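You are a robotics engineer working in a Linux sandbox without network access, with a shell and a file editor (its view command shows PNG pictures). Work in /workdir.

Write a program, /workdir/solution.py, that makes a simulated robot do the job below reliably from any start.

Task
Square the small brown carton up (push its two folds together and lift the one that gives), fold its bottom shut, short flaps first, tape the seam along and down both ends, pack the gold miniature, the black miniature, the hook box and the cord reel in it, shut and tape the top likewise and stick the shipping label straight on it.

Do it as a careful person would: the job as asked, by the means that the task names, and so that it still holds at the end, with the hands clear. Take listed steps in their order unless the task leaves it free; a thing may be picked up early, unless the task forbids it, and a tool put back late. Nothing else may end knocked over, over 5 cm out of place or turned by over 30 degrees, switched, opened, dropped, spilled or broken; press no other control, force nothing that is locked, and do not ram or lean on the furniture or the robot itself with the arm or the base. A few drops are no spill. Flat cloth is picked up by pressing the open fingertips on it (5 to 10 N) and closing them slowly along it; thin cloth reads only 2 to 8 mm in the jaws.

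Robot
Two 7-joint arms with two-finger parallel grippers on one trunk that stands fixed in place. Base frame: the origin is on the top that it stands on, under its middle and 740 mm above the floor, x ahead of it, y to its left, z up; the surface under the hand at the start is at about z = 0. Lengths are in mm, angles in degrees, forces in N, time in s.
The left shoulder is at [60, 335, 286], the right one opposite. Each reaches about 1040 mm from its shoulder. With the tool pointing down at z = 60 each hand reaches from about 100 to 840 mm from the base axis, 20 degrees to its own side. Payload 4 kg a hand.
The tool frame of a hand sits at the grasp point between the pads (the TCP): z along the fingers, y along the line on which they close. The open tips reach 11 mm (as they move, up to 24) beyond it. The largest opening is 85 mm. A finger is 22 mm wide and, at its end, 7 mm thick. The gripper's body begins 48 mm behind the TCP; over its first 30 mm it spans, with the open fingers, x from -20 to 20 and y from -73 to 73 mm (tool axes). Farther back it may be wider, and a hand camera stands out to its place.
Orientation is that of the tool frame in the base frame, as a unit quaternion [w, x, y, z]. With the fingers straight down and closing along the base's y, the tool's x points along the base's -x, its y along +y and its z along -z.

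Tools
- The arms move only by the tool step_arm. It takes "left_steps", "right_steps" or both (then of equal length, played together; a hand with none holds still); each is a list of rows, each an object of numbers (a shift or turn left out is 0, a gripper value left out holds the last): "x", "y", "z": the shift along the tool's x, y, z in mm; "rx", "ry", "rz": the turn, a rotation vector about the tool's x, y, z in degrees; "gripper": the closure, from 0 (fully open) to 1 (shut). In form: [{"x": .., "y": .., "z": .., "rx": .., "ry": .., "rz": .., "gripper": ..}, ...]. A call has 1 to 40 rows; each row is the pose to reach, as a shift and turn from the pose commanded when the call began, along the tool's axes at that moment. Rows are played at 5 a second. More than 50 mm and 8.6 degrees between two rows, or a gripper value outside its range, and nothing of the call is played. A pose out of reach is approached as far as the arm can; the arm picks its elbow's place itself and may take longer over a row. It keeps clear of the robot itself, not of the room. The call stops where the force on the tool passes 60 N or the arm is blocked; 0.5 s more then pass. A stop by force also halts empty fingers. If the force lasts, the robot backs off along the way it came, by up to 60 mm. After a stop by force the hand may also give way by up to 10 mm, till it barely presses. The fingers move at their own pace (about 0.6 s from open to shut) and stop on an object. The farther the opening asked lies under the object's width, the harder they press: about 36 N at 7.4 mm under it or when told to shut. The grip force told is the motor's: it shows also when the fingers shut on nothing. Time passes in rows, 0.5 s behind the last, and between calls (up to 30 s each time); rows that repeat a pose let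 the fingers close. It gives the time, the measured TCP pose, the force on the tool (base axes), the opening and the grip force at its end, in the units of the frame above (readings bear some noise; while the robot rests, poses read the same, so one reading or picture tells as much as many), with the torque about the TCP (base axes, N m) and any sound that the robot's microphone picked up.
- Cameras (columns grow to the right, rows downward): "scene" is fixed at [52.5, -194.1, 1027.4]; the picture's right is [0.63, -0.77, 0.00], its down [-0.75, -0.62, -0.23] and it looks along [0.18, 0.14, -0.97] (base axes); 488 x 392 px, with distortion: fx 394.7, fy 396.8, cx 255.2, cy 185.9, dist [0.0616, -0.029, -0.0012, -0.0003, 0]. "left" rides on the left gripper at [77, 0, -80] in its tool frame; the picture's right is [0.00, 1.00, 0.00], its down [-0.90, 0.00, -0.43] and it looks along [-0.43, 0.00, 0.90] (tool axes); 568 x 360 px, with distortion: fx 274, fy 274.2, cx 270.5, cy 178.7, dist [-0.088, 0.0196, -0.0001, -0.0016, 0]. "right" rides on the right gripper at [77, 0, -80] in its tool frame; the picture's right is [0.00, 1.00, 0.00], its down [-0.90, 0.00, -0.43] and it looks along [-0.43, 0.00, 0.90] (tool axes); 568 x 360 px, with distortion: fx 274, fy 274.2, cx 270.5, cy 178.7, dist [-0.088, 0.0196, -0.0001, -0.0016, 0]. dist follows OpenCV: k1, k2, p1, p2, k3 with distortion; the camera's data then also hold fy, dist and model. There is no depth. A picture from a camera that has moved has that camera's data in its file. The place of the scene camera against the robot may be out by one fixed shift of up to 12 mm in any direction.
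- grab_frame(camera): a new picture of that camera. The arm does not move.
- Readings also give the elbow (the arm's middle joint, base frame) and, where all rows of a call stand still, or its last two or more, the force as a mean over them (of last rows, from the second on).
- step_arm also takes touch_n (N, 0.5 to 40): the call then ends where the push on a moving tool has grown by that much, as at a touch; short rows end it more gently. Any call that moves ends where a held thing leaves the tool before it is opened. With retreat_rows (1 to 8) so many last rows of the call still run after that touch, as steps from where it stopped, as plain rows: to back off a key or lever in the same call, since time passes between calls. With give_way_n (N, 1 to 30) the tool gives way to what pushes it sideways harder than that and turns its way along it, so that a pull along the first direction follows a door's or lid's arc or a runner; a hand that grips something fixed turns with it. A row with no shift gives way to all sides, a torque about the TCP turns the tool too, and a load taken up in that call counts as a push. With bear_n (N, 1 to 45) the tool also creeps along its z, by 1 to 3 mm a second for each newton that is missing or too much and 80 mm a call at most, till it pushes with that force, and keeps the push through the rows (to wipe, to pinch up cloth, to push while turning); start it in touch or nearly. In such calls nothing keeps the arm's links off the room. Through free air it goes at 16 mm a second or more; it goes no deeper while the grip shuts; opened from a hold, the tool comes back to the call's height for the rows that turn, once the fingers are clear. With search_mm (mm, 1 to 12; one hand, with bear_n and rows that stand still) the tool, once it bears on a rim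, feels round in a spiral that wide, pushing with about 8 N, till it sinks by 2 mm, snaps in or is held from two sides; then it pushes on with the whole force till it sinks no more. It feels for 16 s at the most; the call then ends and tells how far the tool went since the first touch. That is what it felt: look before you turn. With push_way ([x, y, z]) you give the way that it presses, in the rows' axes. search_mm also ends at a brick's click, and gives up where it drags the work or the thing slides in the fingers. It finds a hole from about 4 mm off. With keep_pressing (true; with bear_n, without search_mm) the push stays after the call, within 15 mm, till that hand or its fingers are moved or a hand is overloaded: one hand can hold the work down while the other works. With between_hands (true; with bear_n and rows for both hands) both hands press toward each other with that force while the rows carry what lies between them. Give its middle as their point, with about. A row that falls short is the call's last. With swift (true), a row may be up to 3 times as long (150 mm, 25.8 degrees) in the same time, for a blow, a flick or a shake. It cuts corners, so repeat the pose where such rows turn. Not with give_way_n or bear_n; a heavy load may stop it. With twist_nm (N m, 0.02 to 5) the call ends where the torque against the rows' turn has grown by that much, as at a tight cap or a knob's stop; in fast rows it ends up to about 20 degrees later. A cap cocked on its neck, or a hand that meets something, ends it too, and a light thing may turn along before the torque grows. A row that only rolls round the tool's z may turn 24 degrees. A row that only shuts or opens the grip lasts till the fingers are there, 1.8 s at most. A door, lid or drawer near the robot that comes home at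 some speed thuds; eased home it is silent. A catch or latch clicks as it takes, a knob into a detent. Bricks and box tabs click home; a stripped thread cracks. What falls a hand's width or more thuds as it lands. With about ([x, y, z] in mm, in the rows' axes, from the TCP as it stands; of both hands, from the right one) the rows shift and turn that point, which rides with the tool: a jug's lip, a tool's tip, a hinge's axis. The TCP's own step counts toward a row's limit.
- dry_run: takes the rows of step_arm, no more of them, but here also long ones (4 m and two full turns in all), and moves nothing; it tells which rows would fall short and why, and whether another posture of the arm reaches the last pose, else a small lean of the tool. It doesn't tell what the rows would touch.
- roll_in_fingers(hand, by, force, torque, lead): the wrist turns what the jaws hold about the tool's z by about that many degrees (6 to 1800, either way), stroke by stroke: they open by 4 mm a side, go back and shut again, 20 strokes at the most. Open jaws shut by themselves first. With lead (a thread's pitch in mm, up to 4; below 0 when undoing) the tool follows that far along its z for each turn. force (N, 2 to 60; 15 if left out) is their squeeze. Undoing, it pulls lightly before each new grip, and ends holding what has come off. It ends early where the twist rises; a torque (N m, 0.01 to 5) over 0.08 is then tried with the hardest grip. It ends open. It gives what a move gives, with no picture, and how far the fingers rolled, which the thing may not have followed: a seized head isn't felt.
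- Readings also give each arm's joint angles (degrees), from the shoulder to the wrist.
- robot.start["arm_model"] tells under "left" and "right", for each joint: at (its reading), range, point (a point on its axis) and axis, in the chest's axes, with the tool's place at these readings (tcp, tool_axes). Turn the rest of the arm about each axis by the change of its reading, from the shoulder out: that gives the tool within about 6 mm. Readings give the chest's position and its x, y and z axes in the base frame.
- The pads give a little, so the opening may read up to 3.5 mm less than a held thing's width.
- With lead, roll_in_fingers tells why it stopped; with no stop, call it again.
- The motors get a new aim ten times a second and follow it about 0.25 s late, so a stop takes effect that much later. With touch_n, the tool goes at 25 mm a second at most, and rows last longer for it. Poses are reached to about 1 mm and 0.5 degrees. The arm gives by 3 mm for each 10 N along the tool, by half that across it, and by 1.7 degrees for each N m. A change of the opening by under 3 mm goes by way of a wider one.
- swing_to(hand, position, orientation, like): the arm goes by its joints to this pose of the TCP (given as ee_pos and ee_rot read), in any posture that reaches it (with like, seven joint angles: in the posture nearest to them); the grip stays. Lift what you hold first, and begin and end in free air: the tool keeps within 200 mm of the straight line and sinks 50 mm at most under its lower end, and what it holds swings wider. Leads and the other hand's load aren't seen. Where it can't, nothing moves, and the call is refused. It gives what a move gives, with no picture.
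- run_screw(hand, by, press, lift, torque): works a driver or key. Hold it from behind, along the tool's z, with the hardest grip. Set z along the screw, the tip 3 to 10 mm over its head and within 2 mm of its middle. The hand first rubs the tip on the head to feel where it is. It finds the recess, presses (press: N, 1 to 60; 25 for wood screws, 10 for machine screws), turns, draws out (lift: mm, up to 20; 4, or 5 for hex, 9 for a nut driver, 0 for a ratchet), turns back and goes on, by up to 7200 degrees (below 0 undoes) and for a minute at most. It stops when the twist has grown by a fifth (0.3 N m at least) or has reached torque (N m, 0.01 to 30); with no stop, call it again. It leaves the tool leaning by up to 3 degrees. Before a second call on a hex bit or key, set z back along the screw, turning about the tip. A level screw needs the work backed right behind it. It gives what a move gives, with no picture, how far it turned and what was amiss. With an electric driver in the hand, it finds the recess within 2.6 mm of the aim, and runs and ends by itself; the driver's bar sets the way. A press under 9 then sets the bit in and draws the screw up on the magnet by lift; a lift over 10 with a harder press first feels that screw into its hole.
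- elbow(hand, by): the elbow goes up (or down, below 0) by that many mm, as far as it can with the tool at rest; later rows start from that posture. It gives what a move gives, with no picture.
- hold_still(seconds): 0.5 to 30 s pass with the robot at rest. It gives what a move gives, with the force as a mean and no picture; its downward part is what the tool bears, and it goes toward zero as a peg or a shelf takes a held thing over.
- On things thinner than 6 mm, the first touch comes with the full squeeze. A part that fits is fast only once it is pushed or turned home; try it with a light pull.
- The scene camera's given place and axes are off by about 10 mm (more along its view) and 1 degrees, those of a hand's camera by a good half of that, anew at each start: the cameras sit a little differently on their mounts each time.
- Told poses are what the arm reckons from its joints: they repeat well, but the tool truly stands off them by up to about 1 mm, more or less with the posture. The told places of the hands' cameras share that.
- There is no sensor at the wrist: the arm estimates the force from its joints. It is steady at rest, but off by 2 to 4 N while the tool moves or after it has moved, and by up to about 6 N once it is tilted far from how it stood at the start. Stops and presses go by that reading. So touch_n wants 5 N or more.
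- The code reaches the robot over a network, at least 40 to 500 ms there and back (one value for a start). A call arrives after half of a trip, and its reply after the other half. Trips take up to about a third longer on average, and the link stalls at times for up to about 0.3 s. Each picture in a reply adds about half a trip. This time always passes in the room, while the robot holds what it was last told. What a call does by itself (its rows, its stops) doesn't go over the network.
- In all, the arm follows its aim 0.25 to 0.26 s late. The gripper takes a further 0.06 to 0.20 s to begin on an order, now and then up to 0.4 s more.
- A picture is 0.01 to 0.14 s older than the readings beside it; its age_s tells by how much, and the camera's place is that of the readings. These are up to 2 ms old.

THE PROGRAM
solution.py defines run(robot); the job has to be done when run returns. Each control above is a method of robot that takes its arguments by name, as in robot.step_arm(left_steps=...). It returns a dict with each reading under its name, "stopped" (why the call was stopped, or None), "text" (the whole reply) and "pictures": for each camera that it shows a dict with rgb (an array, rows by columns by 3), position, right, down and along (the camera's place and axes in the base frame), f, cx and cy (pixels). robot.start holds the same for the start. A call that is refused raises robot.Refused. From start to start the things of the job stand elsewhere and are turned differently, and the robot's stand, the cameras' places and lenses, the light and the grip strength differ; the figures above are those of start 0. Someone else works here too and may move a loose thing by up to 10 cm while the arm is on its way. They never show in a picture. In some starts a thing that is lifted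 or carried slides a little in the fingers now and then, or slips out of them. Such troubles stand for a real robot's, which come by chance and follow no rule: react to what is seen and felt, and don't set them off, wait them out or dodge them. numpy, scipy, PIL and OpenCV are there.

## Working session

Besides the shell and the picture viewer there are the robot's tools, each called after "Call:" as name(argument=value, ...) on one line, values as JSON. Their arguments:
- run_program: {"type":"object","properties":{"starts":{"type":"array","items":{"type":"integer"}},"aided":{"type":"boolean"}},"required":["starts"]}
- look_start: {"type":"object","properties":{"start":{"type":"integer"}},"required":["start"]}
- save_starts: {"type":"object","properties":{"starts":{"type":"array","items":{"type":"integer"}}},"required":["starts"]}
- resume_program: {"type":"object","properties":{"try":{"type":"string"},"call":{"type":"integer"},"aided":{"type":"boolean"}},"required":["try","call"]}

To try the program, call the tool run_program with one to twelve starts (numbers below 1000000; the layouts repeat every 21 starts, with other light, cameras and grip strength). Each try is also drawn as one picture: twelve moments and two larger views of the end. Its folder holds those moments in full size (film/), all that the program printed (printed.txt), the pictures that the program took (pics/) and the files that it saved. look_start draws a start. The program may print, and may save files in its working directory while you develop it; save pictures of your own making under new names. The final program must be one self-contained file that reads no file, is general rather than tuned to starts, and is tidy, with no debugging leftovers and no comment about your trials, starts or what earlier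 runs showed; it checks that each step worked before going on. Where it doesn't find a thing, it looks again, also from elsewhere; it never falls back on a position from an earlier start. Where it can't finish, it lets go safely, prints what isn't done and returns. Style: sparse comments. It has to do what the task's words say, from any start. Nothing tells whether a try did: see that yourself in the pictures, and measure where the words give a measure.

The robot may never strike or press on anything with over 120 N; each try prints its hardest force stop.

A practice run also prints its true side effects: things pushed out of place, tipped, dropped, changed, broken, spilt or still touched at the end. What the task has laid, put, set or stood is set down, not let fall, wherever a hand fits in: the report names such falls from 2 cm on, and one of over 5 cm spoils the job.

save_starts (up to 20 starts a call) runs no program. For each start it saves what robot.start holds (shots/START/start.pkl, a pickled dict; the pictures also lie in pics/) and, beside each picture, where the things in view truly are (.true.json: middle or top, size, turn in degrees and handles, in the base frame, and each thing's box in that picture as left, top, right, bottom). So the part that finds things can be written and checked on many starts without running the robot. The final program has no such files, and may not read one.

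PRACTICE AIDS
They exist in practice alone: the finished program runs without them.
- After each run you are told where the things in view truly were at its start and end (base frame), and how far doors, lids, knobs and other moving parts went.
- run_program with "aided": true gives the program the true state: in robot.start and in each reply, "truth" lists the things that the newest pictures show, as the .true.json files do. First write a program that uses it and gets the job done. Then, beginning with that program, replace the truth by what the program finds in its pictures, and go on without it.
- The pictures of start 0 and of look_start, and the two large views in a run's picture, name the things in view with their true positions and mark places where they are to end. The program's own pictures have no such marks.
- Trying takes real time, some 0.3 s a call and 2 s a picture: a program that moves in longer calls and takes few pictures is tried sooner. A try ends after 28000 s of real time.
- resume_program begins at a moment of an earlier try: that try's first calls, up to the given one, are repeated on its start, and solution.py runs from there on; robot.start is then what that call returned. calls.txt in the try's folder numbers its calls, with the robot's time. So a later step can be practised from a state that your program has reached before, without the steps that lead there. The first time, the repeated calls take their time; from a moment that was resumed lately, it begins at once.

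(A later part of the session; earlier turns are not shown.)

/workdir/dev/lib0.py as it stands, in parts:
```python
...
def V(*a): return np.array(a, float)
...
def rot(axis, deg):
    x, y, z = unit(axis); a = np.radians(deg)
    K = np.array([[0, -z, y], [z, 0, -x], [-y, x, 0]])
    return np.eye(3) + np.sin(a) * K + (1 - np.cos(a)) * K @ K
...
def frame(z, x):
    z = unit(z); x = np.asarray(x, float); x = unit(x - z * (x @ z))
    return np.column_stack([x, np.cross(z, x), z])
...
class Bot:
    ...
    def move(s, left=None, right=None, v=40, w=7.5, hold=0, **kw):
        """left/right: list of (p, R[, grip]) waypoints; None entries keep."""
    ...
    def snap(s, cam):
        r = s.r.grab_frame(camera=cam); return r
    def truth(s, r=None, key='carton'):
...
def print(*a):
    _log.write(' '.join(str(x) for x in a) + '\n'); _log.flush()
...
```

```bash
cd /workdir; ls; ls dev runs; cat dev/lib0.py; cat dev/log.sh dev/last.sh dev/mont.py
```

```text
a.png
b.png
c.png
dev
m0.png
m1.png
pics
runs
shots
solution.py
start0
dev:
k0.py
last.sh
lay.py
lib0.py
log.sh
mont.py

runs:
002_start8
003_start8
004_start8
005_start8
006_start8
007_start8
008_start8
009_start8
010_start8
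import numpy as np, cv2, json, time
from scipy.spatial.transform import Rotation as Rot
np.set_printoptions(precision=1, suppress=True, linewidth=170)
X, Y, Z = np.eye(3)
HANDS = ('left', 'right')
def V(*a): return np.array(a, float)
def unit(v):
    v = np.asarray(v, float); return v / np.linalg.norm(v)
def qmat(q): return Rot.from_quat([q[1], q[2], q[3], q[0]]).as_matrix()
def mquat(R):
    x, y, z, w = Rot.from_matrix(R).as_quat(); return [float(w), float(x), float(y), float(z)]
def rot(axis, deg):
    x, y, z = unit(axis); a = np.radians(deg)
    K = np.array([[0, -z, y], [z, 0, -x], [-y, x, 0]])
    return np.eye(3) + np.sin(a) * K + (1 - np.cos(a)) * K @ K
def rvec(R): return np.degrees(Rot.from_matrix(R).as_rotvec())
def rmat(v): return Rot.from_rotvec(np.radians(v)).as_matrix()
def frame(z, x):
    z = unit(z); x = np.asarray(x, float); x = unit(x - z * (x @ z))
    return np.column_stack([x, np.cross(z, x), z])
DOWN = np.diag([-1., 1, -1])
def camlook(target, dist, R):
    along = R @ np.array([-0.43, 0, 0.903])
    return np.asarray(target, float) - along * dist - R @ np.array([77, 0, -80.])

JP = np.array([[60, 330, 157.6], [60, 335.4, 285.9], [60, 341.8, 496.3], [60, 335.4, 706.6], [60, 329, 915], [60, 328.8, 1021], [60, 328.7, 1188.4], [60, 328.7, 1330.5]])
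JA = np.array([-Z, Y, Z, Y, Z, Y, Z])
LO = V(-175, -126, -175, 2, -175, -117, -175); HI = V(175, 126, 175, 145, 175, 117, 175)
def fk(h, q):
    m = V(1, 1 if h == 'left' else -1, 1)
    P = JP * m; A = JA * m * m[1]
    R = np.eye(3); p = P[0]; pts = []; axes = []
    for j in range(7):
        pts.append(p); axes.append(R @ A[j]); R = R @ rot(A[j], q[j]); p = p + R @ (P[j + 1] - P[j])
    return p, R @ np.diag([-1., -1, 1]), np.array(pts), np.array(axes)
def ik(h, p, R, q, iters=50):
    q = np.array(q, float)
    for it in range(iters):
        p1, R1, pts, ax = fk(h, q)
        e = np.r_[(p - p1) / 300, np.radians(rvec(R @ R1.T))]
        if np.abs(e).max() < 2e-4: break
        J = np.vstack([np.cross(ax, p1 - pts).T / 300, ax.T]); J[:, 2] = 0
        dq = J.T @ np.linalg.solve(J @ J.T + 3e-4 * np.eye(6), e)
        q += np.degrees(dq * min(1, 0.5 / (np.abs(dq).max() + 1e-9)))
        q[[0, 4, 6]] = (q[[0, 4, 6]] + 180) % 360 - 180
    return q, np.abs(e).max(), pts
def posture(h, p, R, q3=0, flip=False):
    w = p - R[:, 2] * 309.5 - JP[1] * V(1, 1 if h == 'left' else -1, 1)
    az = np.degrees(np.arctan2(w[1], w[0])) * (-1 if h == 'left' else 1)
    best = None
    for q5, q7 in ((0, 90), (0, -90), (70, 0), (-70, 0)):
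        q, e, pts = ik(h, p, R, [az, 20, q3, 110, q5, 50, q7])
        if (abs(q[4]) > 90) != flip:
            q[4] -= 180 * np.sign(q[4]); q[5] *= -1; q[6] -= 180 * np.sign(q[6])
        sc = e * 1000 - min(np.minimum(q - LO, HI - q).min(), 25)
        if best is None or sc < best[0]: best = sc, q, e, pts
        if e < 1e-3: break
    return best[1:]

class Bot:
    def __init__(s, robot):
        s.r = robot; s.last = robot.start; s.cmd = {}; s.grip = {}
        for h in HANDS: s.sync(h)
    def pose(s, h): return np.array(s.last[h + '_ee_pos'], float), qmat(s.last[h + '_ee_rot'])
    def q(s, h): return s.last[h + '_joint angles']
    def force(s, h): return np.array(s.last[h + '_force'])
    def sync(s, h): s.cmd[h] = s.pose(h)
    def show(s, h, tag=''):
        l = s.last
        print(f"{l['time']:6.1f} {tag} {h[0]} p", s.pose(h)[0], 'd', s.pose(h)[0] - s.cmd[h][0], 'F', s.force(h),  'w', l[h + '_grip_width'], 'q', np.round(s.q(h)).astype(int), (l['stopped'] or '')[8:70], l.get('sound', ''))
    def swing(s, h, p, R, like=None, q3=0, flip=False):
        if like is None: like, e, pts = posture(h, np.array(p, float), R, q3, flip)
        try:
            s.last = s.r.swing_to(hand=h, position=[float(v) for v in p], orientation=mquat(R), like=[float(v) for v in like])
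        except s.r.Refused as e:
            print('refused', e); return False
        s.sync(h); s.show(h, 'swing'); return True
    def move(s, left=None, right=None, v=40, w=7.5, hold=0, **kw):
        """left/right: list of (p, R[, grip]) waypoints; None entries keep."""
        ways = {h: ([x] if isinstance(x, tuple) else x) for h, x in (('left', left), ('right', right)) if x is not None}
        cur = {h: s.cmd[h] for h in ways}; seq = {h: [] for h in ways}
        for k in range(max(len(x) for x in ways.values())):
            n = 1; tg = {}
            for h in ways:
                t = ways[h][min(k, len(ways[h]) - 1)]
                p = cur[h][0] if t[0] is None else np.array(t[0], float); R = cur[h][1] if t[1] is None else t[1]
                r = rvec(cur[h][1].T @ R); tg[h] = p, R, r, (t[2] if len(t) > 2 else None)
                n = max(n, int(np.ceil(np.linalg.norm(p - cur[h][0]) / v - 1e-6)), int(np.ceil(np.linalg.norm(r) / w - 1e-6)))
            for h in ways:
                p, R, r, g = tg[h]
                for i in range(1, n + 1):
                    seq[h].append((cur[h][0] + (p - cur[h][0]) * i / n, cur[h][1] @ rmat(r * i / n), g))
                cur[h] = p, R
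        for h in ways: seq[h] += [seq[h][-1]] * hold
        N = len(seq[next(iter(ways))])
        for a in range(0, N, 40):
            args = {}
            for h in ways:
                p0, R0 = s.cmd[h]; rows = []
                for p, R, g in seq[h][a:a + 40]:
                    d = R0.T @ (p - p0); r = rvec(R0.T @ R)
                    row = dict(zip(('x', 'y', 'z', 'rx', 'ry', 'rz'), map(float, np.r_[d, r])))
                    if g is not None: row['gripper'] = float(g)
                    rows.append(row)
                args[h + '_steps'] = rows
            s.last = s.r.step_arm(**args, **kw)
            for h in ways:
                if s.last['stopped'] or 'bear_n' in kw or 'give_way_n' in kw: s.sync(h)
                else: s.cmd[h] = seq[h][a:a + 40][-1][:2]
                s.show(h, 'move')
            if s.last['stopped']: return False
        return True
    def snap(s, cam):
        r = s.r.grab_frame(camera=cam); return r
    def truth(s, r=None, key='carton'):
        r = r or s.last
        out = []
        for t in r.get('truth', []):
            if key in t['name'] and 'leaflet' not in t['name']:
                nm = t['name'].replace('small brown carton', '').strip() or 'body'
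                if 'now' in t: out.append(f"{nm}={t['now']:.0f}")
                else: out.append(f"{nm}:{t.get('centre', t.get('top'))} yaw {t.get('yaw')} tilt {t.get('tilt')}")
        print('    T', '; '.join(sorted(out)))

_log = open('log.txt', 'w')
def print(*a):
    _log.write(' '.join(str(x) for x in a) + '\n'); _log.flush()
def tip(p, R, d=24.): return np.array(p, float) - R[:, 2] * d

def flat(r):
    t = [t for t in r['truth'] if t['name'].endswith('inside')][0]
    u = -rot(Z, t['yaw']) @ X; n = np.cross(u, Z)
    c = np.array(t['top']) + 45 * n - 95 * u; c[2] = 0
    return c, u, n
#!/bin/bash
d=$(ls -d /workdir/runs/* | tail -1); echo $d; ls $d/pics/ | grep png | tr '\n' ' '; echo; cat $d/log.txt | sed 's/[a-z]* [a-z]* flap=-*0; //g; s/  */ /g; s/\[ /[/g; s/ \]/]/g' | cut -c1-${1:-220}
#!/bin/bash
d=$(ls -d /workdir/runs/* | tail -1); echo $d
import sys, cv2, numpy as np, glob, os
# usage: mont.py out cols scale [flip] files...
out, cols, sc = sys.argv[1], int(sys.argv[2]), float(sys.argv[3])
fs = sys.argv[4:]; flip = fs[0] == 'flip'
if flip: fs = fs[1:]
ims = []
for f in fs:
    im = cv2.imread(f)
    if flip and 'scene' not in f: im = im[::-1, ::-1]
    im = cv2.resize(im, None, fx=sc, fy=sc, interpolation=cv2.INTER_CUBIC if sc > 1 else cv2.INTER_AREA)
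    cv2.putText(im, os.path.basename(f)[:-4], (4, 16), 0, 0.5, (0, 255, 255), 1)
    ims.append(im)
H = max(i.shape[0] for i in ims); W = max(i.shape[1] for i in ims)
rows = -(-len(ims) // cols)
M = np.zeros((H * rows, W * cols, 3), np.uint8)
for k, im in enumerate(ims):
    r, c = divmod(k, cols); M[r * H:r * H + im.shape[0], c * W:c * W + im.shape[1]] = im
cv2.imwrite(out, M)
```

```bash
cd /workdir; diff <(cat dev/lib0.py) runs/010_start8/solution.py | sed 's/^> //' ; cat runs/010_start8/calls.txt | cut -c1-150; cat runs/010_start8/log.txt | cut -c1-220 | tail -40
```

```text
134a135,185

def run(robot):
    b = Bot(robot)
    c, u, n = flat(robot.start)
    def hands(c, u, n, gl, gr):
        RL = frame(-0.4 * n - Z, -u); RR = frame(-0.68 * n - Z, -u)
        return (tip(c + u * (205 + 11 + gl) + 40 * n + 5 * Z, RL), RL, 1), (tip(c - u * (205 + 11 + gr) + 45 * n + 6 * Z, RR), RR, 1)
    up = lambda t, d: (t[0] + d * Z,) + t[1:]
    L, R = hands(c, u, n, 12, 10)
    b.swing('left', *up(L, 130)[:2]); b.swing('right', *up(R, 130)[:2])
    b.move(left=(None, None, 1), right=(None, None, 1), hold=2)
    b.move(left=L, right=R, v=25)
    L, R = hands(c, u, n, -3.5, -3.5)
    b.move(left=L, right=R, v=5, hold=2)
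    u1 = rot(Z, -27) @ Y; n1 = np.cross(u1, Z); c1 = V(102, -345, 0) + 205 * u1
    W = []
    for s in np.linspace(0, 1, 16)[1:]:
        uu = rot(Z, -27 * s) @ Y
        W.append(hands(c + (c1 - c) * s, uu, np.cross(uu, Z), -3.5, -3.5))
    b.move(left=[w[0] for w in W], right=[w[1] for w in W], hold=2)
    L, R = hands(c1, u1, n1, 15, 0)
    b.move(left=[L, up(L, 80)], right=R)
    r = b.snap('scene'); b.truth(r); c, u, n = flat(r)
    A = c + 205 * u + 20 * n
    RL = frame(-0.3 * u - Z, -n)
    off = RL @ V(0, np.sign(RL[:, 1] @ u) * 42.5, 11)
    b.move(left=[(A + 15 * u + 80 * Z - off, RL, 0), (A + 15 * u + 12 * Z - off, RL)])
    b.move(left=(A + 15 * u - 10 * Z - off, RL), touch_n=6, v=2)
    p = A - off; p[2] = b.pose('left')[0][2] + 1
    b.move(left=(p + 15 * u, RL))
    b.move(left=(p - 15 * u, RL), touch_n=8, v=2)
    pl, RL = b.cmd['left']; pr, RR = b.cmd['right']
    C0 = pr + 24 * RR[:, 2] + 11 * u
    def pos(th):
        t = np.radians(th)
        F = np.interp(th, [0, 4, 10, 18, 33, 50, 70], [22, 22, 15, 10, 7, 3, 0]) / 1.2
        s = np.interp(th, [50, 80], [0, 80])
        R = rot(n, np.interp(th, [45, 85], [0, 35])) @ RR
        P = C0 + u * (F / 2 + 220 * (1 - np.cos(t))) + s * (np.cos(t) * u + np.sin(t) * Z)
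        return (pl - F / 2 * u + 220 * np.sin(t) * Z, RL), (P - R @ V(-11, 0, 24), R)
    b.move(left=pos(0)[0], right=pos(0)[1], hold=2, v=3)
    for a, e in ((0, 46), (46, 60), (60, 76), (76, 90)):
        w = [pos(t) for t in np.arange(a + 2, e + 1, 2)]
        b.move(left=[x[0] for x in w], right=[x[1] for x in w], hold=2)
        b.truth()
    b.snap('scene'); b.snap('right'); b.snap('left')
    pl, RL = b.cmd['left']; pr, RR = b.cmd['right']
    for k in (10, 20, 40):
        b.move(left=(pl + k * u, RL), right=(pr - k * u, RR), hold=3, v=5); b.truth()
    b.last = robot.hold_still(seconds=10); b.truth()
    b.truth(b.snap('scene'))
1 6.1 s swing_to
2 18.1 s swing_to
3 20.0 s step_arm
4 21.8 s step_arm
5 23.5 s step_arm
6 27.5 s step_arm
7 28.7 s step_arm
8 28.8 s grab_frame
9 32.4 s step_arm
10 34.7 s step_arm
11 35.5 s step_arm
12 38.8 s step_arm
13 40.5 s step_arm
14 46.1 s step_arm
15 48.5 s step_arm
16 51.1 s step_arm
17 53.4 s step_arm
18 53.5 s grab_frame
19 53.6 s grab_frame
20 53.7 s grab_frame
21 55.3 s step_arm
22 56.8 s step_arm
23 58.8 s step_arm
24 69.4 s hold_still
25 69.4 s grab_frame
  20.0 move l p [163.9  61.8 157. ] d [0.2 0.  0.1] F [-0.1  1.5  1.6] w 0.0 q [ 47  20  -4 120 -19  56  52]  
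  20.0 move r p [ 173.9 -392.   155.9] d [0.  0.1 0. ] F [-1.4  1.3 -0.5] w 0.0 q [-11  19   1 131   8  64 -83]  
  21.8 move l p [164.   63.2  26.9] d [ 0.1  1.2 -0.4] F [-0.3  0.9  1.9] w 0.0 q [ 46  38  -6 126 -25  32  62]  
  21.8 move r p [ 172.5 -392.    25.6] d [-1.   0.  -0.2] F [-1.1  0.7  0.4] w 0.0 q [-11  43   2 136  10  36 -87]  
  23.5 move l p [163.6  51.   27.7] d [-0.3  4.5  0.4] F [0.9 8.5 2.5] w 0.0 q [ 48  39  -6 124 -24  34  60]  
  23.5 move r p [ 173.3 -380.6   25.5] d [-0.2 -2.1 -0.3] F [-1.5 -7.5  1.3] w 0.0 q [ -9  42   1 136   9  35 -89]  
  27.5 move l p [337.4   8.8  27.6] d [2.3 4.  0.3] F [3.2 6.  2.7] w 0.0 q [43 51 -2 88 -5 62 75]  
  27.5 move r p [ 150.  -379.5   25.5] d [-0.7 -1.3 -0.3] F [-3.6 -5.6  1.4] w 0.0 q [-25  43   3 139  -2  33 -87]  
  28.7 move l p [343.7  21.3 108.3] d [0.2 0.  1. ] F [-0.3  1.   0.7] w 0.0 q [42 43 -1 87 -5 72 76]  
  28.7 move r p [ 148.7 -381.3   25.5] d [-0.4  0.1 -0.3] F [-0.9 -0.1  1.2] w 0.0 q [-26  43   3 139  -2  33 -86]  
    T back bottom flap=0; back top flap=0; back wall=178; front bottom flap=0; front top flap=0; inside:[199.0, -56.0, 99.0] yaw -117.0 tilt None; left bottom flap=0; left top flap=0; left wall=2
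  32.4 move l p [297.2  -6.7  35.1] d [0.6 0.9 0.4] F [-0.4  0.   2.3] w 85.1 q [ 22  42 -30 119  11  19 153]  
  34.7 move l p [297.3  -6.8  23.5] d [0. 0. 0.] F [-4.  -1.3  2. ] w 85.1 q [ 23  43 -28 119  12  17 152] in row 9 (left hand): the force on the tool changed by as much 
  35.5 move l p [296.8  -7.6  23.8] d [ 0.2 -0.  -0.7] F [-0.1 -1.2  3. ] w 85.1 q [ 23  43 -29 119  12  16 152]  
  38.8 move l p [288.1 -25.5  23.6] d [0. 0. 0.] F [-0.1  1.3  0.8] w 85.1 q [ 27  43 -28 118  11  17 150] in row 14 (left hand): the force on the tool changed by as muc 
  40.5 move l p [288.5 -22.7  22.8] d [ 4.6 11.  -0.8] F [ 7.5 18.5  2.7] w 85.5 q [ 27  43 -27 118  11  18 149]  
  40.5 move r p [ 151.  -379.6   25.5] d [-2.3 -6.4 -0.3] F [-10.1 -19.5   0.9] w 0.0 q [-24  42   3 139  -2  33 -88]  
  46.1 move l p [289.2 -22.8 182.5] d [1.8 4.2 0.6] F [2.1 3.5 3.5] w 85.5 q [ 16  26 -41 109   2  44 152]  
  46.1 move r p [ 178.5 -323.    24.3] d [-1.7 -2.7 -1.4] F [-4.2 -4.6  0.9] w 0.0 q [-17  43  -2 138 -10  34 -92]  
    T back bottom flap=0; back top flap=0; back wall=132; front bottom flap=0; front top flap=0; inside:[182.0, -88.0, 149.0] yaw -117.0 tilt None; left bottom flap=0; left top flap=0; left wall=48
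  48.5 move l p [290.9 -21.3 217.8] d [3.1 4.8 3.7] F [1.8 5.4 9.1] w 85.5 q [ 14  22 -43 106   1  50 153]  
  48.5 move r p [ 201.3 -278.2   45.6] d [-2.2 -3.5 -0.3] F [-4.9 -9.5  0. ] w 0.0 q [-26  41 -14 137 -16  35 -84]  
    T back bottom flap=0; back top flap=0; back wall=109; front bottom flap=0; front top flap=0; inside:[188.0, -78.0, 145.0] yaw -117.0 tilt None; left bottom flap=0; left top flap=0; left wall=71
  51.1 move l p [291.3 -22.8 244.3] d [3.2 2.7 7.2] F [-0.2  4.9 16.3] w 85.1 q [ 11  21 -45 103  -2  54 155]  
  51.1 move r p [ 226.8 -230.4   84. ] d [-2.1 -5.6 -1.9] F [ -6.6 -14.6  -2.5] w 0.0 q [-35  40 -25 137 -24  39 -74]  
    T back bottom flap=0; back top flap=0; back wall=85; front bottom flap=0; front top flap=0; inside:[197.0, -62.0, 135.0] yaw -117.0 tilt None; left bottom flap=0; left top flap=0; left wall=95
  53.4 move l p [291.5 -23.6 254.7] d [ 3.4  1.9 11.1] F [-0.8  6.2 25.2] w 83.6 q [ 10  20 -45 102  -2  55 156]  
  53.4 move r p [ 243.1 -199.9   93.3] d [-1.6 -6.2 -2.6] F [ -6.3 -18.3   1.7] w 0.0 q [-39  43 -32 137 -28  36 -69]  
    T back bottom flap=0; back top flap=0; back wall=73; front bottom flap=0; front top flap=0; inside:[204.0, -50.0, 127.0] yaw -117.0 tilt None; left bottom flap=0; left top flap=0; left wall=107
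  55.3 move l p [296.  -14.3 251.3] d [3.4 2.3 7.7] F [-1.1  4.  18.1] w 84.4 q [  9  20 -45 103  -2  55 157]  
  55.3 move r p [ 239.9 -204.5   92.5] d [-0.3 -1.9 -3.4] F [-2.8 -4.4 -6.8] w 0.0 q [-40  43 -32 137 -28  36 -68]  
    T back bottom flap=0; back top flap=0; back wall=78; body:[289.0, 20.0, 110.0] yaw -117.0 tilt 78; front bottom flap=0; front top flap=0; left bottom flap=0; left top flap=0; left wall=102; right top flap=0; right wa
  56.8 move l p [298.   -5.3 243.4] d [ 0.8  2.4 -0.2] F [-0.8 -1.8  0.7] w 85.1 q [  8  20 -45 104  -2  55 157]  
  56.8 move r p [ 234.8 -212.3   94.4] d [-0.9 -0.8 -1.5] F [-1.5 -0.3 -0.1] w 0.0 q [-42  43 -31 138 -27  38 -67]  
    T back bottom flap=0; back top flap=0; back wall=144; body:[315.0, 76.0, 68.0] yaw -116.0 tilt 36; left bottom flap=0; left top flap=0; left wall=36; right bottom flap=-0; right top flap=1; right wall=36
  58.8 move l p [307.4  12.5 243.4] d [ 1.1  2.4 -0.2] F [-0.5 -2.4  3. ] w 85.1 q [  5  19 -45 105  -3  55 161]  
  58.8 move r p [ 225.9 -230.3   94.5] d [-0.7 -1.  -1.4] F [-0.6 -0.9  0.8] w 0.0 q [-45  42 -29 138 -25  39 -65]  
    T back bottom flap=0; back top flap=0; back wall=144; body:[315.0, 76.0, 68.0] yaw -116.0 tilt 36; front top flap=0; left bottom flap=0; left top flap=0; left wall=36; right top flap=1; right wall=36
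    T back bottom flap=0; back top flap=0; back wall=144; body:[315.0, 76.0, 68.0] yaw -116.0 tilt 36; front top flap=0; left bottom flap=0; left top flap=0; left wall=36; right top flap=1; right wall=36
    T back bottom flap=0; back top flap=0; back wall=144; body:[315.0, 76.0, 68.0] yaw -116.0 tilt 36; inside:[251.0, 43.0, 146.0] yaw -116.0 tilt None; left bottom flap=0; left top flap=0; left wall=36; right top flap=1
```

View /workdir/start0/pics/000_scene.png

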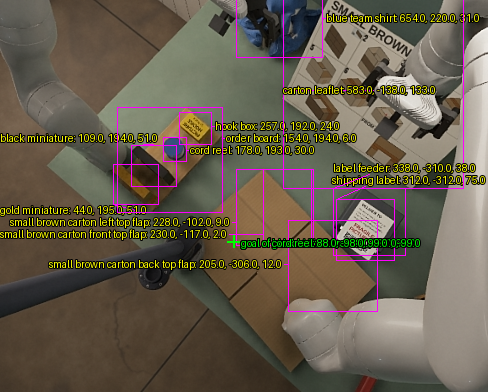

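View /workdir/runs/010_start8/film.png

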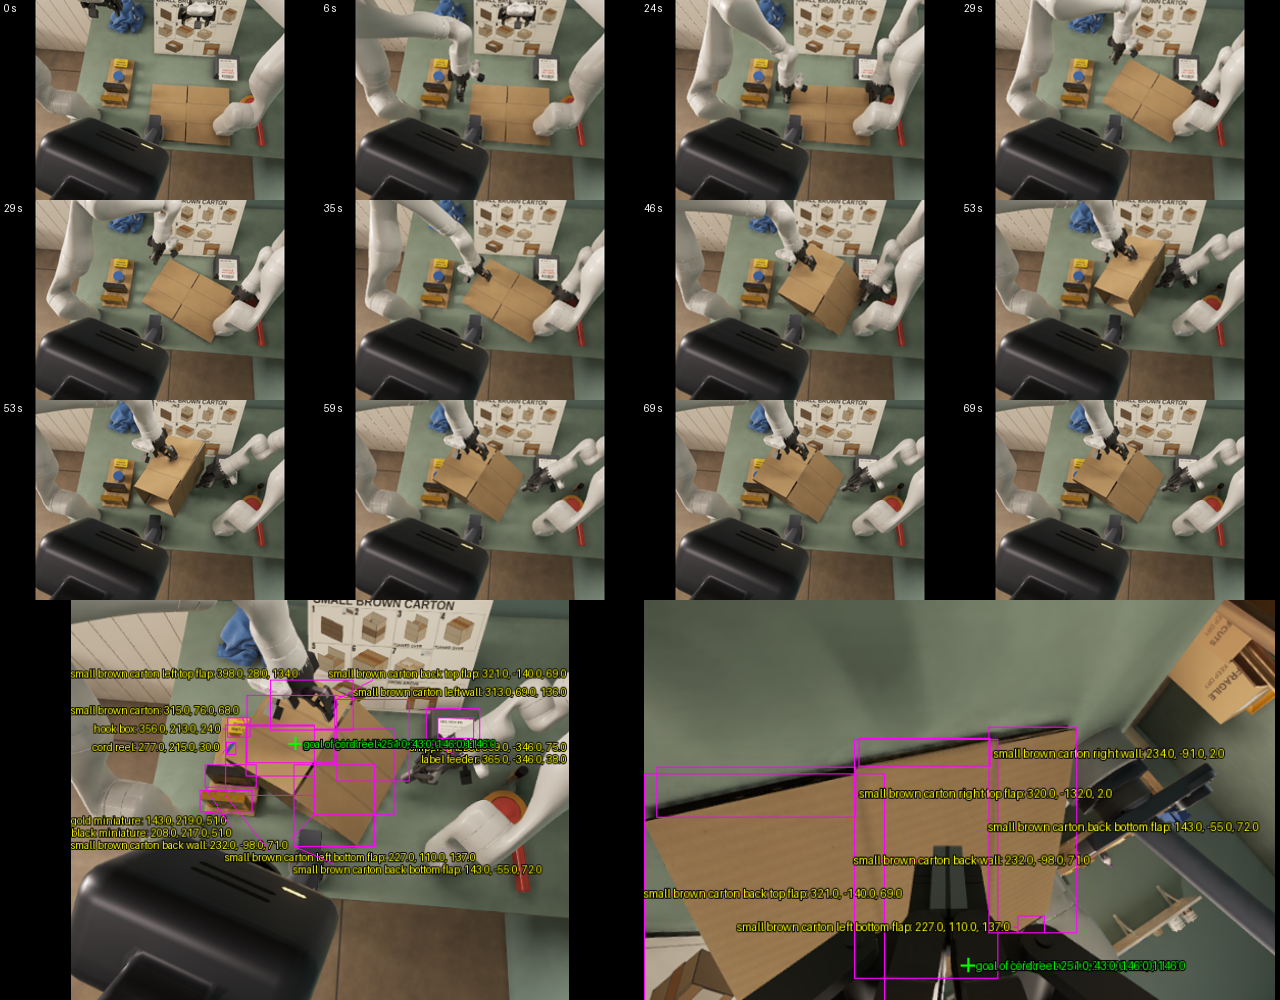

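```bash
cd /workdir; python3 -c "
import json
d=json.load(open('shots/8/pics/000_scene.true.json'))
for t in (d if isinstance(d,list) else d.get('things',d)): print(t)
"; cat dev/lay.py; ls runs/010_start8/ runs/010_start8/film
```

```text
{'name': 'gold miniature', 'centre': [143.0, 219.0, 51.0], 'size': [105.0, 24.0, 80.0], 'yaw': 89.0, 'tilt': 0, 'foot_top_z': [11.0, 91.0], 'box': [126, 186, 177, 207]}
{'name': 'small brown carton inside', 'top': [70.0, -71.0, 99.0], 'size': [208.0, 178.0], 'yaw': -90.0}
{'name': 'black miniature', 'centre': [208.0, 217.0, 51.0], 'size': [105.0, 24.0, 80.0], 'yaw': 89.0, 'tilt': 0, 'foot_top_z': [11.0, 91.0], 'box': [131, 161, 181, 183]}
{'name': 'hook box', 'centre': [356.0, 213.0, 24.0], 'size': [70.0, 45.0, 26.0], 'yaw': 89.0, 'tilt': 0, 'foot_top_z': [11.0, 37.0], 'box': [153, 115, 183, 135]}
{'name': 'cord reel', 'centre': [277.0, 215.0, 30.0], 'size': [52.0, 52.0, 37.0], 'yaw': 89.0, 'tilt': 0, 'foot_top_z': [11.0, 48.0], 'box': [152, 139, 175, 162]}
{'name': 'shipping label', 'centre': [339.0, -346.0, 75.0], 'size': [91.0, 114.0, 0.0], 'yaw': -90.0, 'tilt': 0, 'foot_top_z': [75.0, 76.0], 'box': [359, 115, 396, 158]}
{'name': 'carton leaflet', 'centre': [540.0, -166.0, 133.0], 'size': [420.0, 193.0, 265.0], 'yaw': -90.0, 'tilt': 0, 'foot_top_z': [0.0, 265.0], 'box': [232, -11, 414, 112]}
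{'name': 'label feeder', 'centre': [365.0, -346.0, 38.0], 'size': [120.0, 118.0, 75.0], 'yaw': -90.0, 'tilt': 0, 'foot_top_z': [0.0, 75.0], 'box': [348, 106, 400, 155]}
{'name': 'small brown carton front top flap', 'centre': [214.0, -71.0, 2.0], 'handles': [[254.0, -71.0, 2.0]], 'moves': 'turns', 'axis': [0.0, -1.0, 0.0], 'pivot': [166.0, -71.0, 2.0], 'now': 0.0, 'shut_open': [90.0, 0.0], 'box': [230, 164, 299, 203]}
{'name': 'small brown carton left top flap', 'centre': [210.0, -56.0, 9.0], 'handles': [[250.0, -56.0, 9.0]], 'moves': 'turns', 'axis': [0.0, 1.0, -0.03], 'pivot': [162.0, -56.0, 9.0], 'now': 0.0, 'shut_open': [90.0, 0.0], 'box': [226, 165, 297, 204]}
{'name': 'small brown carton back top flap', 'centre': [214.0, -261.0, 12.0], 'handles': [[254.0, -261.0, 12.0]], 'moves': 'turns', 'axis': [0.0, 1.0, 0.0], 'pivot': [166.0, -261.0, 12.0], 'now': 0.0, 'shut_open': [90.0, 0.0], 'box': [298, 167, 380, 208]}
{'name': 'order board', 'centre': [253.0, 216.0, 6.0], 'size': [130.0, 270.0, 11.0], 'yaw': 89.0, 'tilt': 0, 'foot_top_z': [0.0, 11.0], 'box': [130, 115, 195, 213]}
{'name': 'blue team shirt', 'centre': [654.0, 221.0, 31.0], 'corners': [[561.0, 172.0, 1.0], [752.0, 144.0, 18.0], [742.0, 242.0, 74.0], [583.0, 325.0, 2.0]], 'top_z': 101.0, 'own_corners': [[686.0, 232.0, 9.0], [660.0, 239.0, 1.0], [596.0, 307.0, 1.0], [681.0, 121.0, 2.0]], 'lies_open': 0.21, 'neck': [610.0, 204.0, 2.0], 'box': [142, -8, 217, 67]}
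{'name': 'small brown carton left wall', 'centre': [115.0, -56.0, 9.0], 'moves': 'turns', 'axis': [-1.0, 0.0, 0.0], 'pivot': [115.0, -151.0, 11.0], 'now': 2.0, 'shut_open': [90.0, 0.0], 'box': [222, 199, 296, 239]}
{'name': 'small brown carton back wall', 'centre': [115.0, -261.0, 12.0], 'moves': 'turns', 'axis': [-1.0, 0.0, 0.0], 'pivot': [115.0, -371.0, 10.0], 'now': 178.0, 'shut_open': [90.0, 0.0], 'box': [295, 202, 377, 244]}
import json, numpy as np, cv2
def layout(i):
    d={}
    for c in ('scene','left','right'):
        for t in json.load(open(f'/workdir/shots/{i}/pics/000_{c}.true.json'))['things']: d[t['name']]=t
    return d
def rect(c,sz,yaw):
    a=np.radians(yaw);u=np.array([np.cos(a),np.sin(a)]);v=np.array([-u[1],u[0]])
    return np.array([np.array(c[:2])+u*sz[0]/2*i+v*sz[1]/2*j for i,j in((1,1),(1,-1),(-1,-1),(-1,1))])
def carton(d):
    t=d['small brown carton inside'];a=np.radians(t['yaw']);u=np.array([np.cos(a),np.sin(a)]);v=np.array([-u[1],u[0]])
    return np.array(t['top'][:2])+v*45+u*95,t['yaw']
if __name__=='__main__':
    ims=[]
    for i in range(20):
        d=layout(i); im=np.full((300,460,3),255,np.uint8)
        P=lambda p:np.round(np.c_[(420-np.atleast_2d(p)[:,1])*.42,(620-np.atleast_2d(p)[:,0])*.42]).astype(np.int32)
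        for g in range(-600,700,100):
            cv2.polylines(im,[P([[g,-700],[g,500]]),P([[-100,g],[700,g]])],False,(235,235,235) if g else (200,200,200))
        for n in ('order board','carton leaflet','label feeder','gold miniature','black miniature','red tape gun'):
            if n in d: cv2.polylines(im,[P(rect(d[n]['centre'],d[n]['size'],d[n]['yaw']))],True,(0,0,0))
        c,y=carton(d); cv2.polylines(im,[P(rect(c,(410,291),y))],True,(0,100,200),2)
        for p in ((0,0),(60,330),(60,-330)): cv2.circle(im,tuple(P(p)[0].tolist()),21,(200,0,0),1)
        cv2.putText(im,str(i),(5,20),0,.7,(0,0,255),2); ims.append(im)
    cv2.imwrite('/workdir/a.png',np.vstack([np.hstack(ims[r*4:r*4+4]) for r in range(5)]))
runs/010_start8/:
calls.txt
film
film.png
log.txt
pics
printed.txt
solution.py

runs/010_start8/film:
00_0s.png
01_6s.png
02_24s.png
03_29s.png
04_29s.png
05_35s.png
06_46s.png
07_53s.png
08_53s.png
09_59s.png
10_69s.png
11_69s.png
```

```bash
cd /workdir; cat dev/lib0.py > solution.py; cat >> solution.py <<'EOF'

def run(robot):
    b = Bot(robot)
    u = rot(Z, -27) @ Y; n = np.cross(u, Z)
    r = b.snap('scene')
    for t in r['truth']:
        if 'wall' in t['name'] or 'inside' in t['name'] or t['name'].endswith('carton'): print(t)
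    T = {t['name'][19:]: t for t in r['truth'] if t['name'].startswith('small')}
    pl, RL = b.cmd['left']; pr, RR = b.cmd['right']
    C = np.array(T['back wall']['pivot']); C[2] = 0
    th0 = 180 - T['back wall']['now']
    B = C + 190 * u
    B = B + n * ((pl - B) @ n)
    def A(th): return B + 220 * (np.cos(np.radians(th)) * u + np.sin(np.radians(th)) * Z)
    print('A', A(th0), 'tip out', pl + RL @ V(0, np.sign(RL[:, 1] @ u) * 42.5, 11), 'tip in', pl + RL @ V(0, -np.sign(RL[:, 1] @ u) * 42.5, 11))
    def hand(th, deep=0):
        a = np.radians(90 - th / 2)
        d = np.sin(a) * u + np.cos(a) * Z
        R = frame(-d, -n)
        sink = 20 / np.tan(np.radians(th / 2))
        return (A(th) + d * (4 + 21 - sink - deep), R, 0.53)
    p, R, g = hand(th0)
    b.move(left=(p, R, g), right=(pr - 10 * u, RR), v=5, w=2, hold=2); b.truth()
    b.move(left=[hand(t) for t in np.arange(th0, 118, 2)], right=(pr - 100 * u - 20 * Z, RR), hold=1); b.truth()
    b.move(right=(pr - 150 * u + 150 * n + 60 * Z, RR)); b.truth(b.snap('scene'))
    th = 116
    for top in (120, 130, 140):
        b.move(left=[hand(t) for t in np.arange(th, top + 1, 2)], hold=2); b.truth()
        th = top
        while th > top - 40:
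            b.move(left=[hand(t) for t in np.arange(th - 2, th - 11, -2)], hold=2); th -= 10; print('plan', th); b.truth()
    b.truth(b.snap('scene'))
EOF
```

```text
(no output)
```

Call:
resume_program(try="010_start8", call=17, aided=true)

```text
start 8: the program ran to its end; ended at 98 s after 21 calls; force stops 0; side effects: parcel is still touched; picture: runs/011_start8/film.png
truly, at the start (base frame, mm): gold miniature middle [143.0, 219.0, 51.0], turned 89.0 degrees; small brown carton inside top [70.0, -71.0, 99.0], turned -90.0 degrees; black miniature middle [208.0, 217.0, 51.0], turned 89.0 degrees; hook box middle [356.0, 213.0, 24.0], turned 89.0 degrees; cord reel middle [277.0, 215.0, 30.0], turned 89.0 degrees; shipping label middle [339.0, -346.0, 75.0], turned -90.0 degrees; carton leaflet middle [540.0, -166.0, 133.0], turned -90.0 degrees; label feeder middle [365.0, -346.0, 38.0], turned -90.0 degrees; small brown carton front top flap middle [214.0, -71.0, 2.0], turned to 0.0 degrees (shut 90.0, open 0.0); small brown carton left top flap middle [210.0, -56.0, 9.0], turned to 0.0 degrees (shut 90.0, open 0.0); small brown carton back top flap middle [214.0, -261.0, 12.0], turned to 0.0 degrees (shut 90.0, open 0.0); order board middle [253.0, 216.0, 6.0], turned 89.0 degrees; blue team shirt middle [654.0, 221.0, 31.0], its own corners (two of the hem, then the upper outer ends) [[686.0, 232.0, 9.0], [660.0, 239.0, 1.0], [596.0, 307.0, 1.0], [681.0, 121.0, 2.0]], the middle of its top edge [610.0, 204.0, 2.0], 21% lying open; small brown carton left wall middle [115.0, -56.0, 9.0], turned to 2.0 degrees (shut 90.0, open 0.0); small brown carton back wall middle [115.0, -261.0, 12.0], turned to 178.0 degrees (shut 90.0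, open 0.0)
truly, at the end (base frame, mm): small brown carton middle [292.0, 30.0, 102.0], turned 64.0 degrees; gold miniature middle [143.0, 219.0, 51.0], turned 89.0 degrees; black miniature middle [208.0, 217.0, 51.0], turned 89.0 degrees; hook box middle [356.0, 213.0, 24.0], turned 89.0 degrees; cord reel middle [277.0, 215.0, 30.0], turned 89.0 degrees; shipping label middle [339.0, -346.0, 75.0], turned -90.0 degrees; small brown carton left wall middle [228.0, -103.0, 200.0], turned to 117.6 degrees (shut 90.0, open 0.0); small brown carton left top flap middle [314.0, -144.0, 201.0], turned to -1.2 degrees (shut 90.0, open 0.0); label feeder middle [365.0, -346.0, 38.0], turned -90.0 degrees; small brown carton front top flap middle [381.0, -13.0, 102.0], turned to 0.1 degrees (shut 90.0, open 0.0); small brown carton left bottom flap middle [143.0, -62.0, 200.0], turned to 0.1 degrees (shut 90.0, open 0.0); small brown carton front bottom flap middle [203.0, 72.0, 102.0], turned to 0.1 degrees (shut 90.0, open 0.0); small brown carton back wall middle [209.0, -145.0, 100.0], turned to 62.4 degrees (shut 90.0, open 0.0); small brown carton back top flap middle [298.0, -186.0, 101.0], turned to 1.1 degrees (shut 90.0, open 0.0); red tape gun middle [130.0, -481.0, 29.0], turned 5.0 degrees; small brown carton right wall middle [272.0, -12.0, 2.0], turned to 117.6 degrees (shut 90.0, open 0.0)
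truly, parts that move: small brown carton front top flap turns from 90 (shut) to 0 (open) degrees: 0 at the start, 0 to 0.1 on the way, 0.1 at the end; small brown carton left top flap turns from 90 (shut) to 0 (open) degrees: 0 at the start, -6.8 to 0.1 on the way, -1.2 at the end; small brown carton back top flap turns from 90 (shut) to 0 (open) degrees: 0 at the start, 0 to 11.8 on the way, 1.1 at the end; small brown carton left wall turns from 90 (shut) to 0 (open) degrees: 2 at the start, 2 to 135 on the way, 117.6 at the end; small brown carton back wall turns from 90 (shut) to 0 (open) degrees: 178 at the start, 45 to 178 on the way, 62.4 at the end; small brown carton left bottom flap turns from 90 (shut) to 0 (open) degrees: 0 at the start, 0 to 0.1 on the way, 0.1 at the end; small brown carton front bottom flap turns from 90 (shut) to 0 (open) degrees: 0 at the start, 0 to 0.1 on the way, 0.1 at the end; small brown carton back bottom flap turns from 90 (shut) to 0 (open) degrees: 0 at the start, 0 to 0 on the way, -0 at the end
```

```bash
cd /workdir; bash dev/log.sh 260
```

```text
/workdir/runs/011_start8
027_scene.png 032_scene.png 053_scene.png 
{'name': 'small brown carton left wall', 'centre': [256.0, -46.0, 263.0], 'moves': 'turns', 'axis': [-0.89, 0.45, 0.0], 'pivot': [217.0, -123.0, 303.0], 'now': 106.6, 'shut_open': [90.0, 0.0]}
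{'name': 'small brown carton back wall', 'centre': [208.0, -140.0, 195.0], 'moves': 'turns', 'axis': [-0.89, 0.45, 0.0], 'pivot': [201.0, -155.0, 86.0], 'now': 73.4, 'shut_open': [90.0, 0.0]}
{'name': 'small brown carton right wall', 'centre': [239.0, -80.0, 43.0], 'moves': 'turns', 'axis': [-0.89, 0.45, 0.0], 'pivot': [277.0, -2.0, 2.0], 'now': 106.6, 'shut_open': [90.0, 0.0]}
A [277.4 -51.2 210.8] tip out [308.3 9. 231.1] tip in [271.4 -62.9 257.4]
 56.5 move l p [278.8 -46. 214.6] d [-1.3 -0.2 -4.3] F [-2. -2.6 19.] w 88.1 q [-8 34 -63 112 -6 37 164] 
 56.5 move r p [238.7 -203.7 94.4] d [0.1 5.1 1.1] F [-2.6 -2.4 -0.6] w 0.0 q [-41 43 -32 137 -28 37 -68] 
 T back wall=60; left wall=120; right wall=120
 58.9 move l p [262.3 -79.5 204.6] d [-1.9 -2.4 -2.9] F [-2.9 -7. 22.2] w 87.3 q [4 33 -58 110 1 36 152] 
 58.9 move r p [198.2 -283. 73.8] d [0.5 6. 0.5] F [-0.3 -1.4 1.] w 0.0 q [-52 45 -22 138 -17 41 -59] 
 T back wall=75; left wall=105; right wall=105
 60.5 move r p [309.1 -397. 152.9] d [0.4 4.6 -0.4] F [-1.4 -0.8 0.9] w 0.0 q [-52 39 -19 107 -13 76 -66] 
 T back wall=75; body:[265.0, -27.0, 110.0] yaw 64.0 tilt 105; left wall=105; right wall=105
 62.1 move l p [256.6 -90.7 200.4] d [-2.4 -3.5 -1.8] F [-1.7 -6.6 22.7] w 87.3 q [9 32 -55 108 2 36 149] 
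 T back wall=71; body:[262.0, -33.0, 108.0] yaw 64.0 tilt 109; left wall=109; right wall=109
 64.1 move l p [273.4 -57.1 210.2] d [-1.2 -0.5 -5.5] F [-2.6 -1.4 15.8] w 86.6 q [-5 35 -64 112 1 36 156] 
plan 110
 T back wall=82; body:[270.0, -15.0, 113.0] yaw 64.0 tilt 98; left wall=98; right wall=98
 66.1 move l p [289.6 -24.3 216.8] d [-1.4 0.2 -6.2] F [-1.3 -1.2 12.] w 84.4 q [-18 43 -74 114 7 38 156] 
plan 100
 T back wall=91; body:[279.0, 1.0, 113.0] yaw -117.0 tilt 89; left wall=89; right wall=89
 67.5 move l p [299.4 -5.6 219.5] d [0. 0. 0.] F [-4. 0.6 9.5] w 77.0 q [-23 48 -79 114 12 39 155] in row 5 (left hand): the held thing left the tool; the comman 
plan 90
 T back wall=96; body:[283.0, 9.0, 113.0] yaw -117.0 tilt 84; left wall=84; right wall=84
 70.0 move l p [324. 40.4 217.8] d [0.3 0.8 0.4] F [-1.6 -1.4 10.] w 48.8 q [-35 63 -87 114 20 44 156] 
plan 80
 T back wall=106; body:[292.0, 26.0, 109.0] yaw -118.0 tilt 74; left wall=74; right wall=74
 76.1 move l p [243.7 -116.2 182.4] d [0. 0. 0.] F [-0.7 -3.2 4.] w 42.9 q [12 41 -64 106 25 38 125] in row 28 (left hand): the held thing left the tool; the comma 
 T back wall=45; body:[258.0, -33.0, 83.0] yaw 66.0 tilt 135; left wall=135; right wall=135
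 78.0 move l p [259.4 -87.5 202.2] d [0.4 -0.3 0.] F [-2.4 -2.9 0.9] w 40.7 q [1 41 -71 109 23 38 131] 
plan 120
 T back wall=50; body:[273.0, -6.0, 88.0] yaw 65.0 tilt 130; left wall=130; right wall=130
 80.0 move l p [274.4 -56.2 215.] d [-0.2 0.4 -0.7] F [-2.4 -3.2 2.2] w 40.3 q [-10 45 -78 112 21 38 137] 
plan 110
 T back wall=54; body:[285.0, 17.0, 94.0] yaw 65.0 tilt 126; left wall=126
 82.0 move l p [290.1 -24.6 223.] d [-0.9 -0.1 0.] F [-4.4 -1. 6.3] w 42.5 q [-20 50 -83 114 21 40 143] 
plan 100
 T back wall=62; body:[291.0, 30.0, 102.0] yaw 65.0 tilt 117; left wall=118; right wall=118
 83.9 move l p [306.6 8.4 223.7] d [-0.9 0.5 0.2] F [-5.1 -2.3 6.5] w 44.4 q [-28 56 -86 114 21 42 148] 
plan 90
 T back wall=72; body:[298.0, 46.0, 109.0] yaw 66.0 tilt 108; left wall=108; right wall=108
 90.1 move l p [231.8 -142. 164.2] d [-0.4 -2. 6.1] F [-0.9 0.4 15.6] w 44.8 q [24 40 -57 102 28 40 118] 
 T back top flap=12; back wall=45; body:[260.0, -37.0, 124.0] yaw 65.0 tilt 161; left top flap=-7; left wall=135; right wall=135
 91.5 move l p [238.5 -127.7 174.5] d [0. 0. 0.] F [-1.3 -0.2 4.6] w 43.3 q [18 40 -60 104 27 40 121] in row 5 (left hand): the held thing left the tool; the comman 
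plan 130
 T back top flap=3; back wall=45; body:[265.0, -28.0, 116.0] yaw 64.0 tilt 155; left top flap=-1; left wall=135; right wall=135
 94.0 move l p [258.9 -87.2 201.] d [-0.1 0. -1.2] F [-2.1 -1.1 3.1] w 40.0 q [1 42 -71 109 23 39 131] 
plan 120
 T back top flap=1; back wall=48; body:[282.0, 8.0, 86.0] yaw 64.0 tilt 133; left top flap=-1; left wall=132; right wall=132
 95.9 move l p [274.5 -56.5 214.5] d [-0.1 0.1 -1.2] F [-1.7 -3.4 3.7] w 40.0 q [-10 45 -78 112 21 38 137] 
plan 110
 T back top flap=1; back wall=54; body:[286.0, 17.0, 94.0] yaw 64.0 tilt 126; left top flap=-1; left wall=126
 97.9 move l p [290.5 -24.5 222.] d [-0.5 0. -1.] F [-4.2 -1.5 5.5] w 42.2 q [-20 50 -83 113 21 40 143] 
plan 100
 T back top flap=1; back wall=62; body:[292.0, 30.0, 102.0] yaw 64.0 tilt 118; left top flap=-1; left wall=118; right wall=118
 T back top flap=1; back wall=62; body:[292.0, 30.0, 102.0] yaw 64.0 tilt 118; left top flap=-1; left wall=118; right wall=118
```

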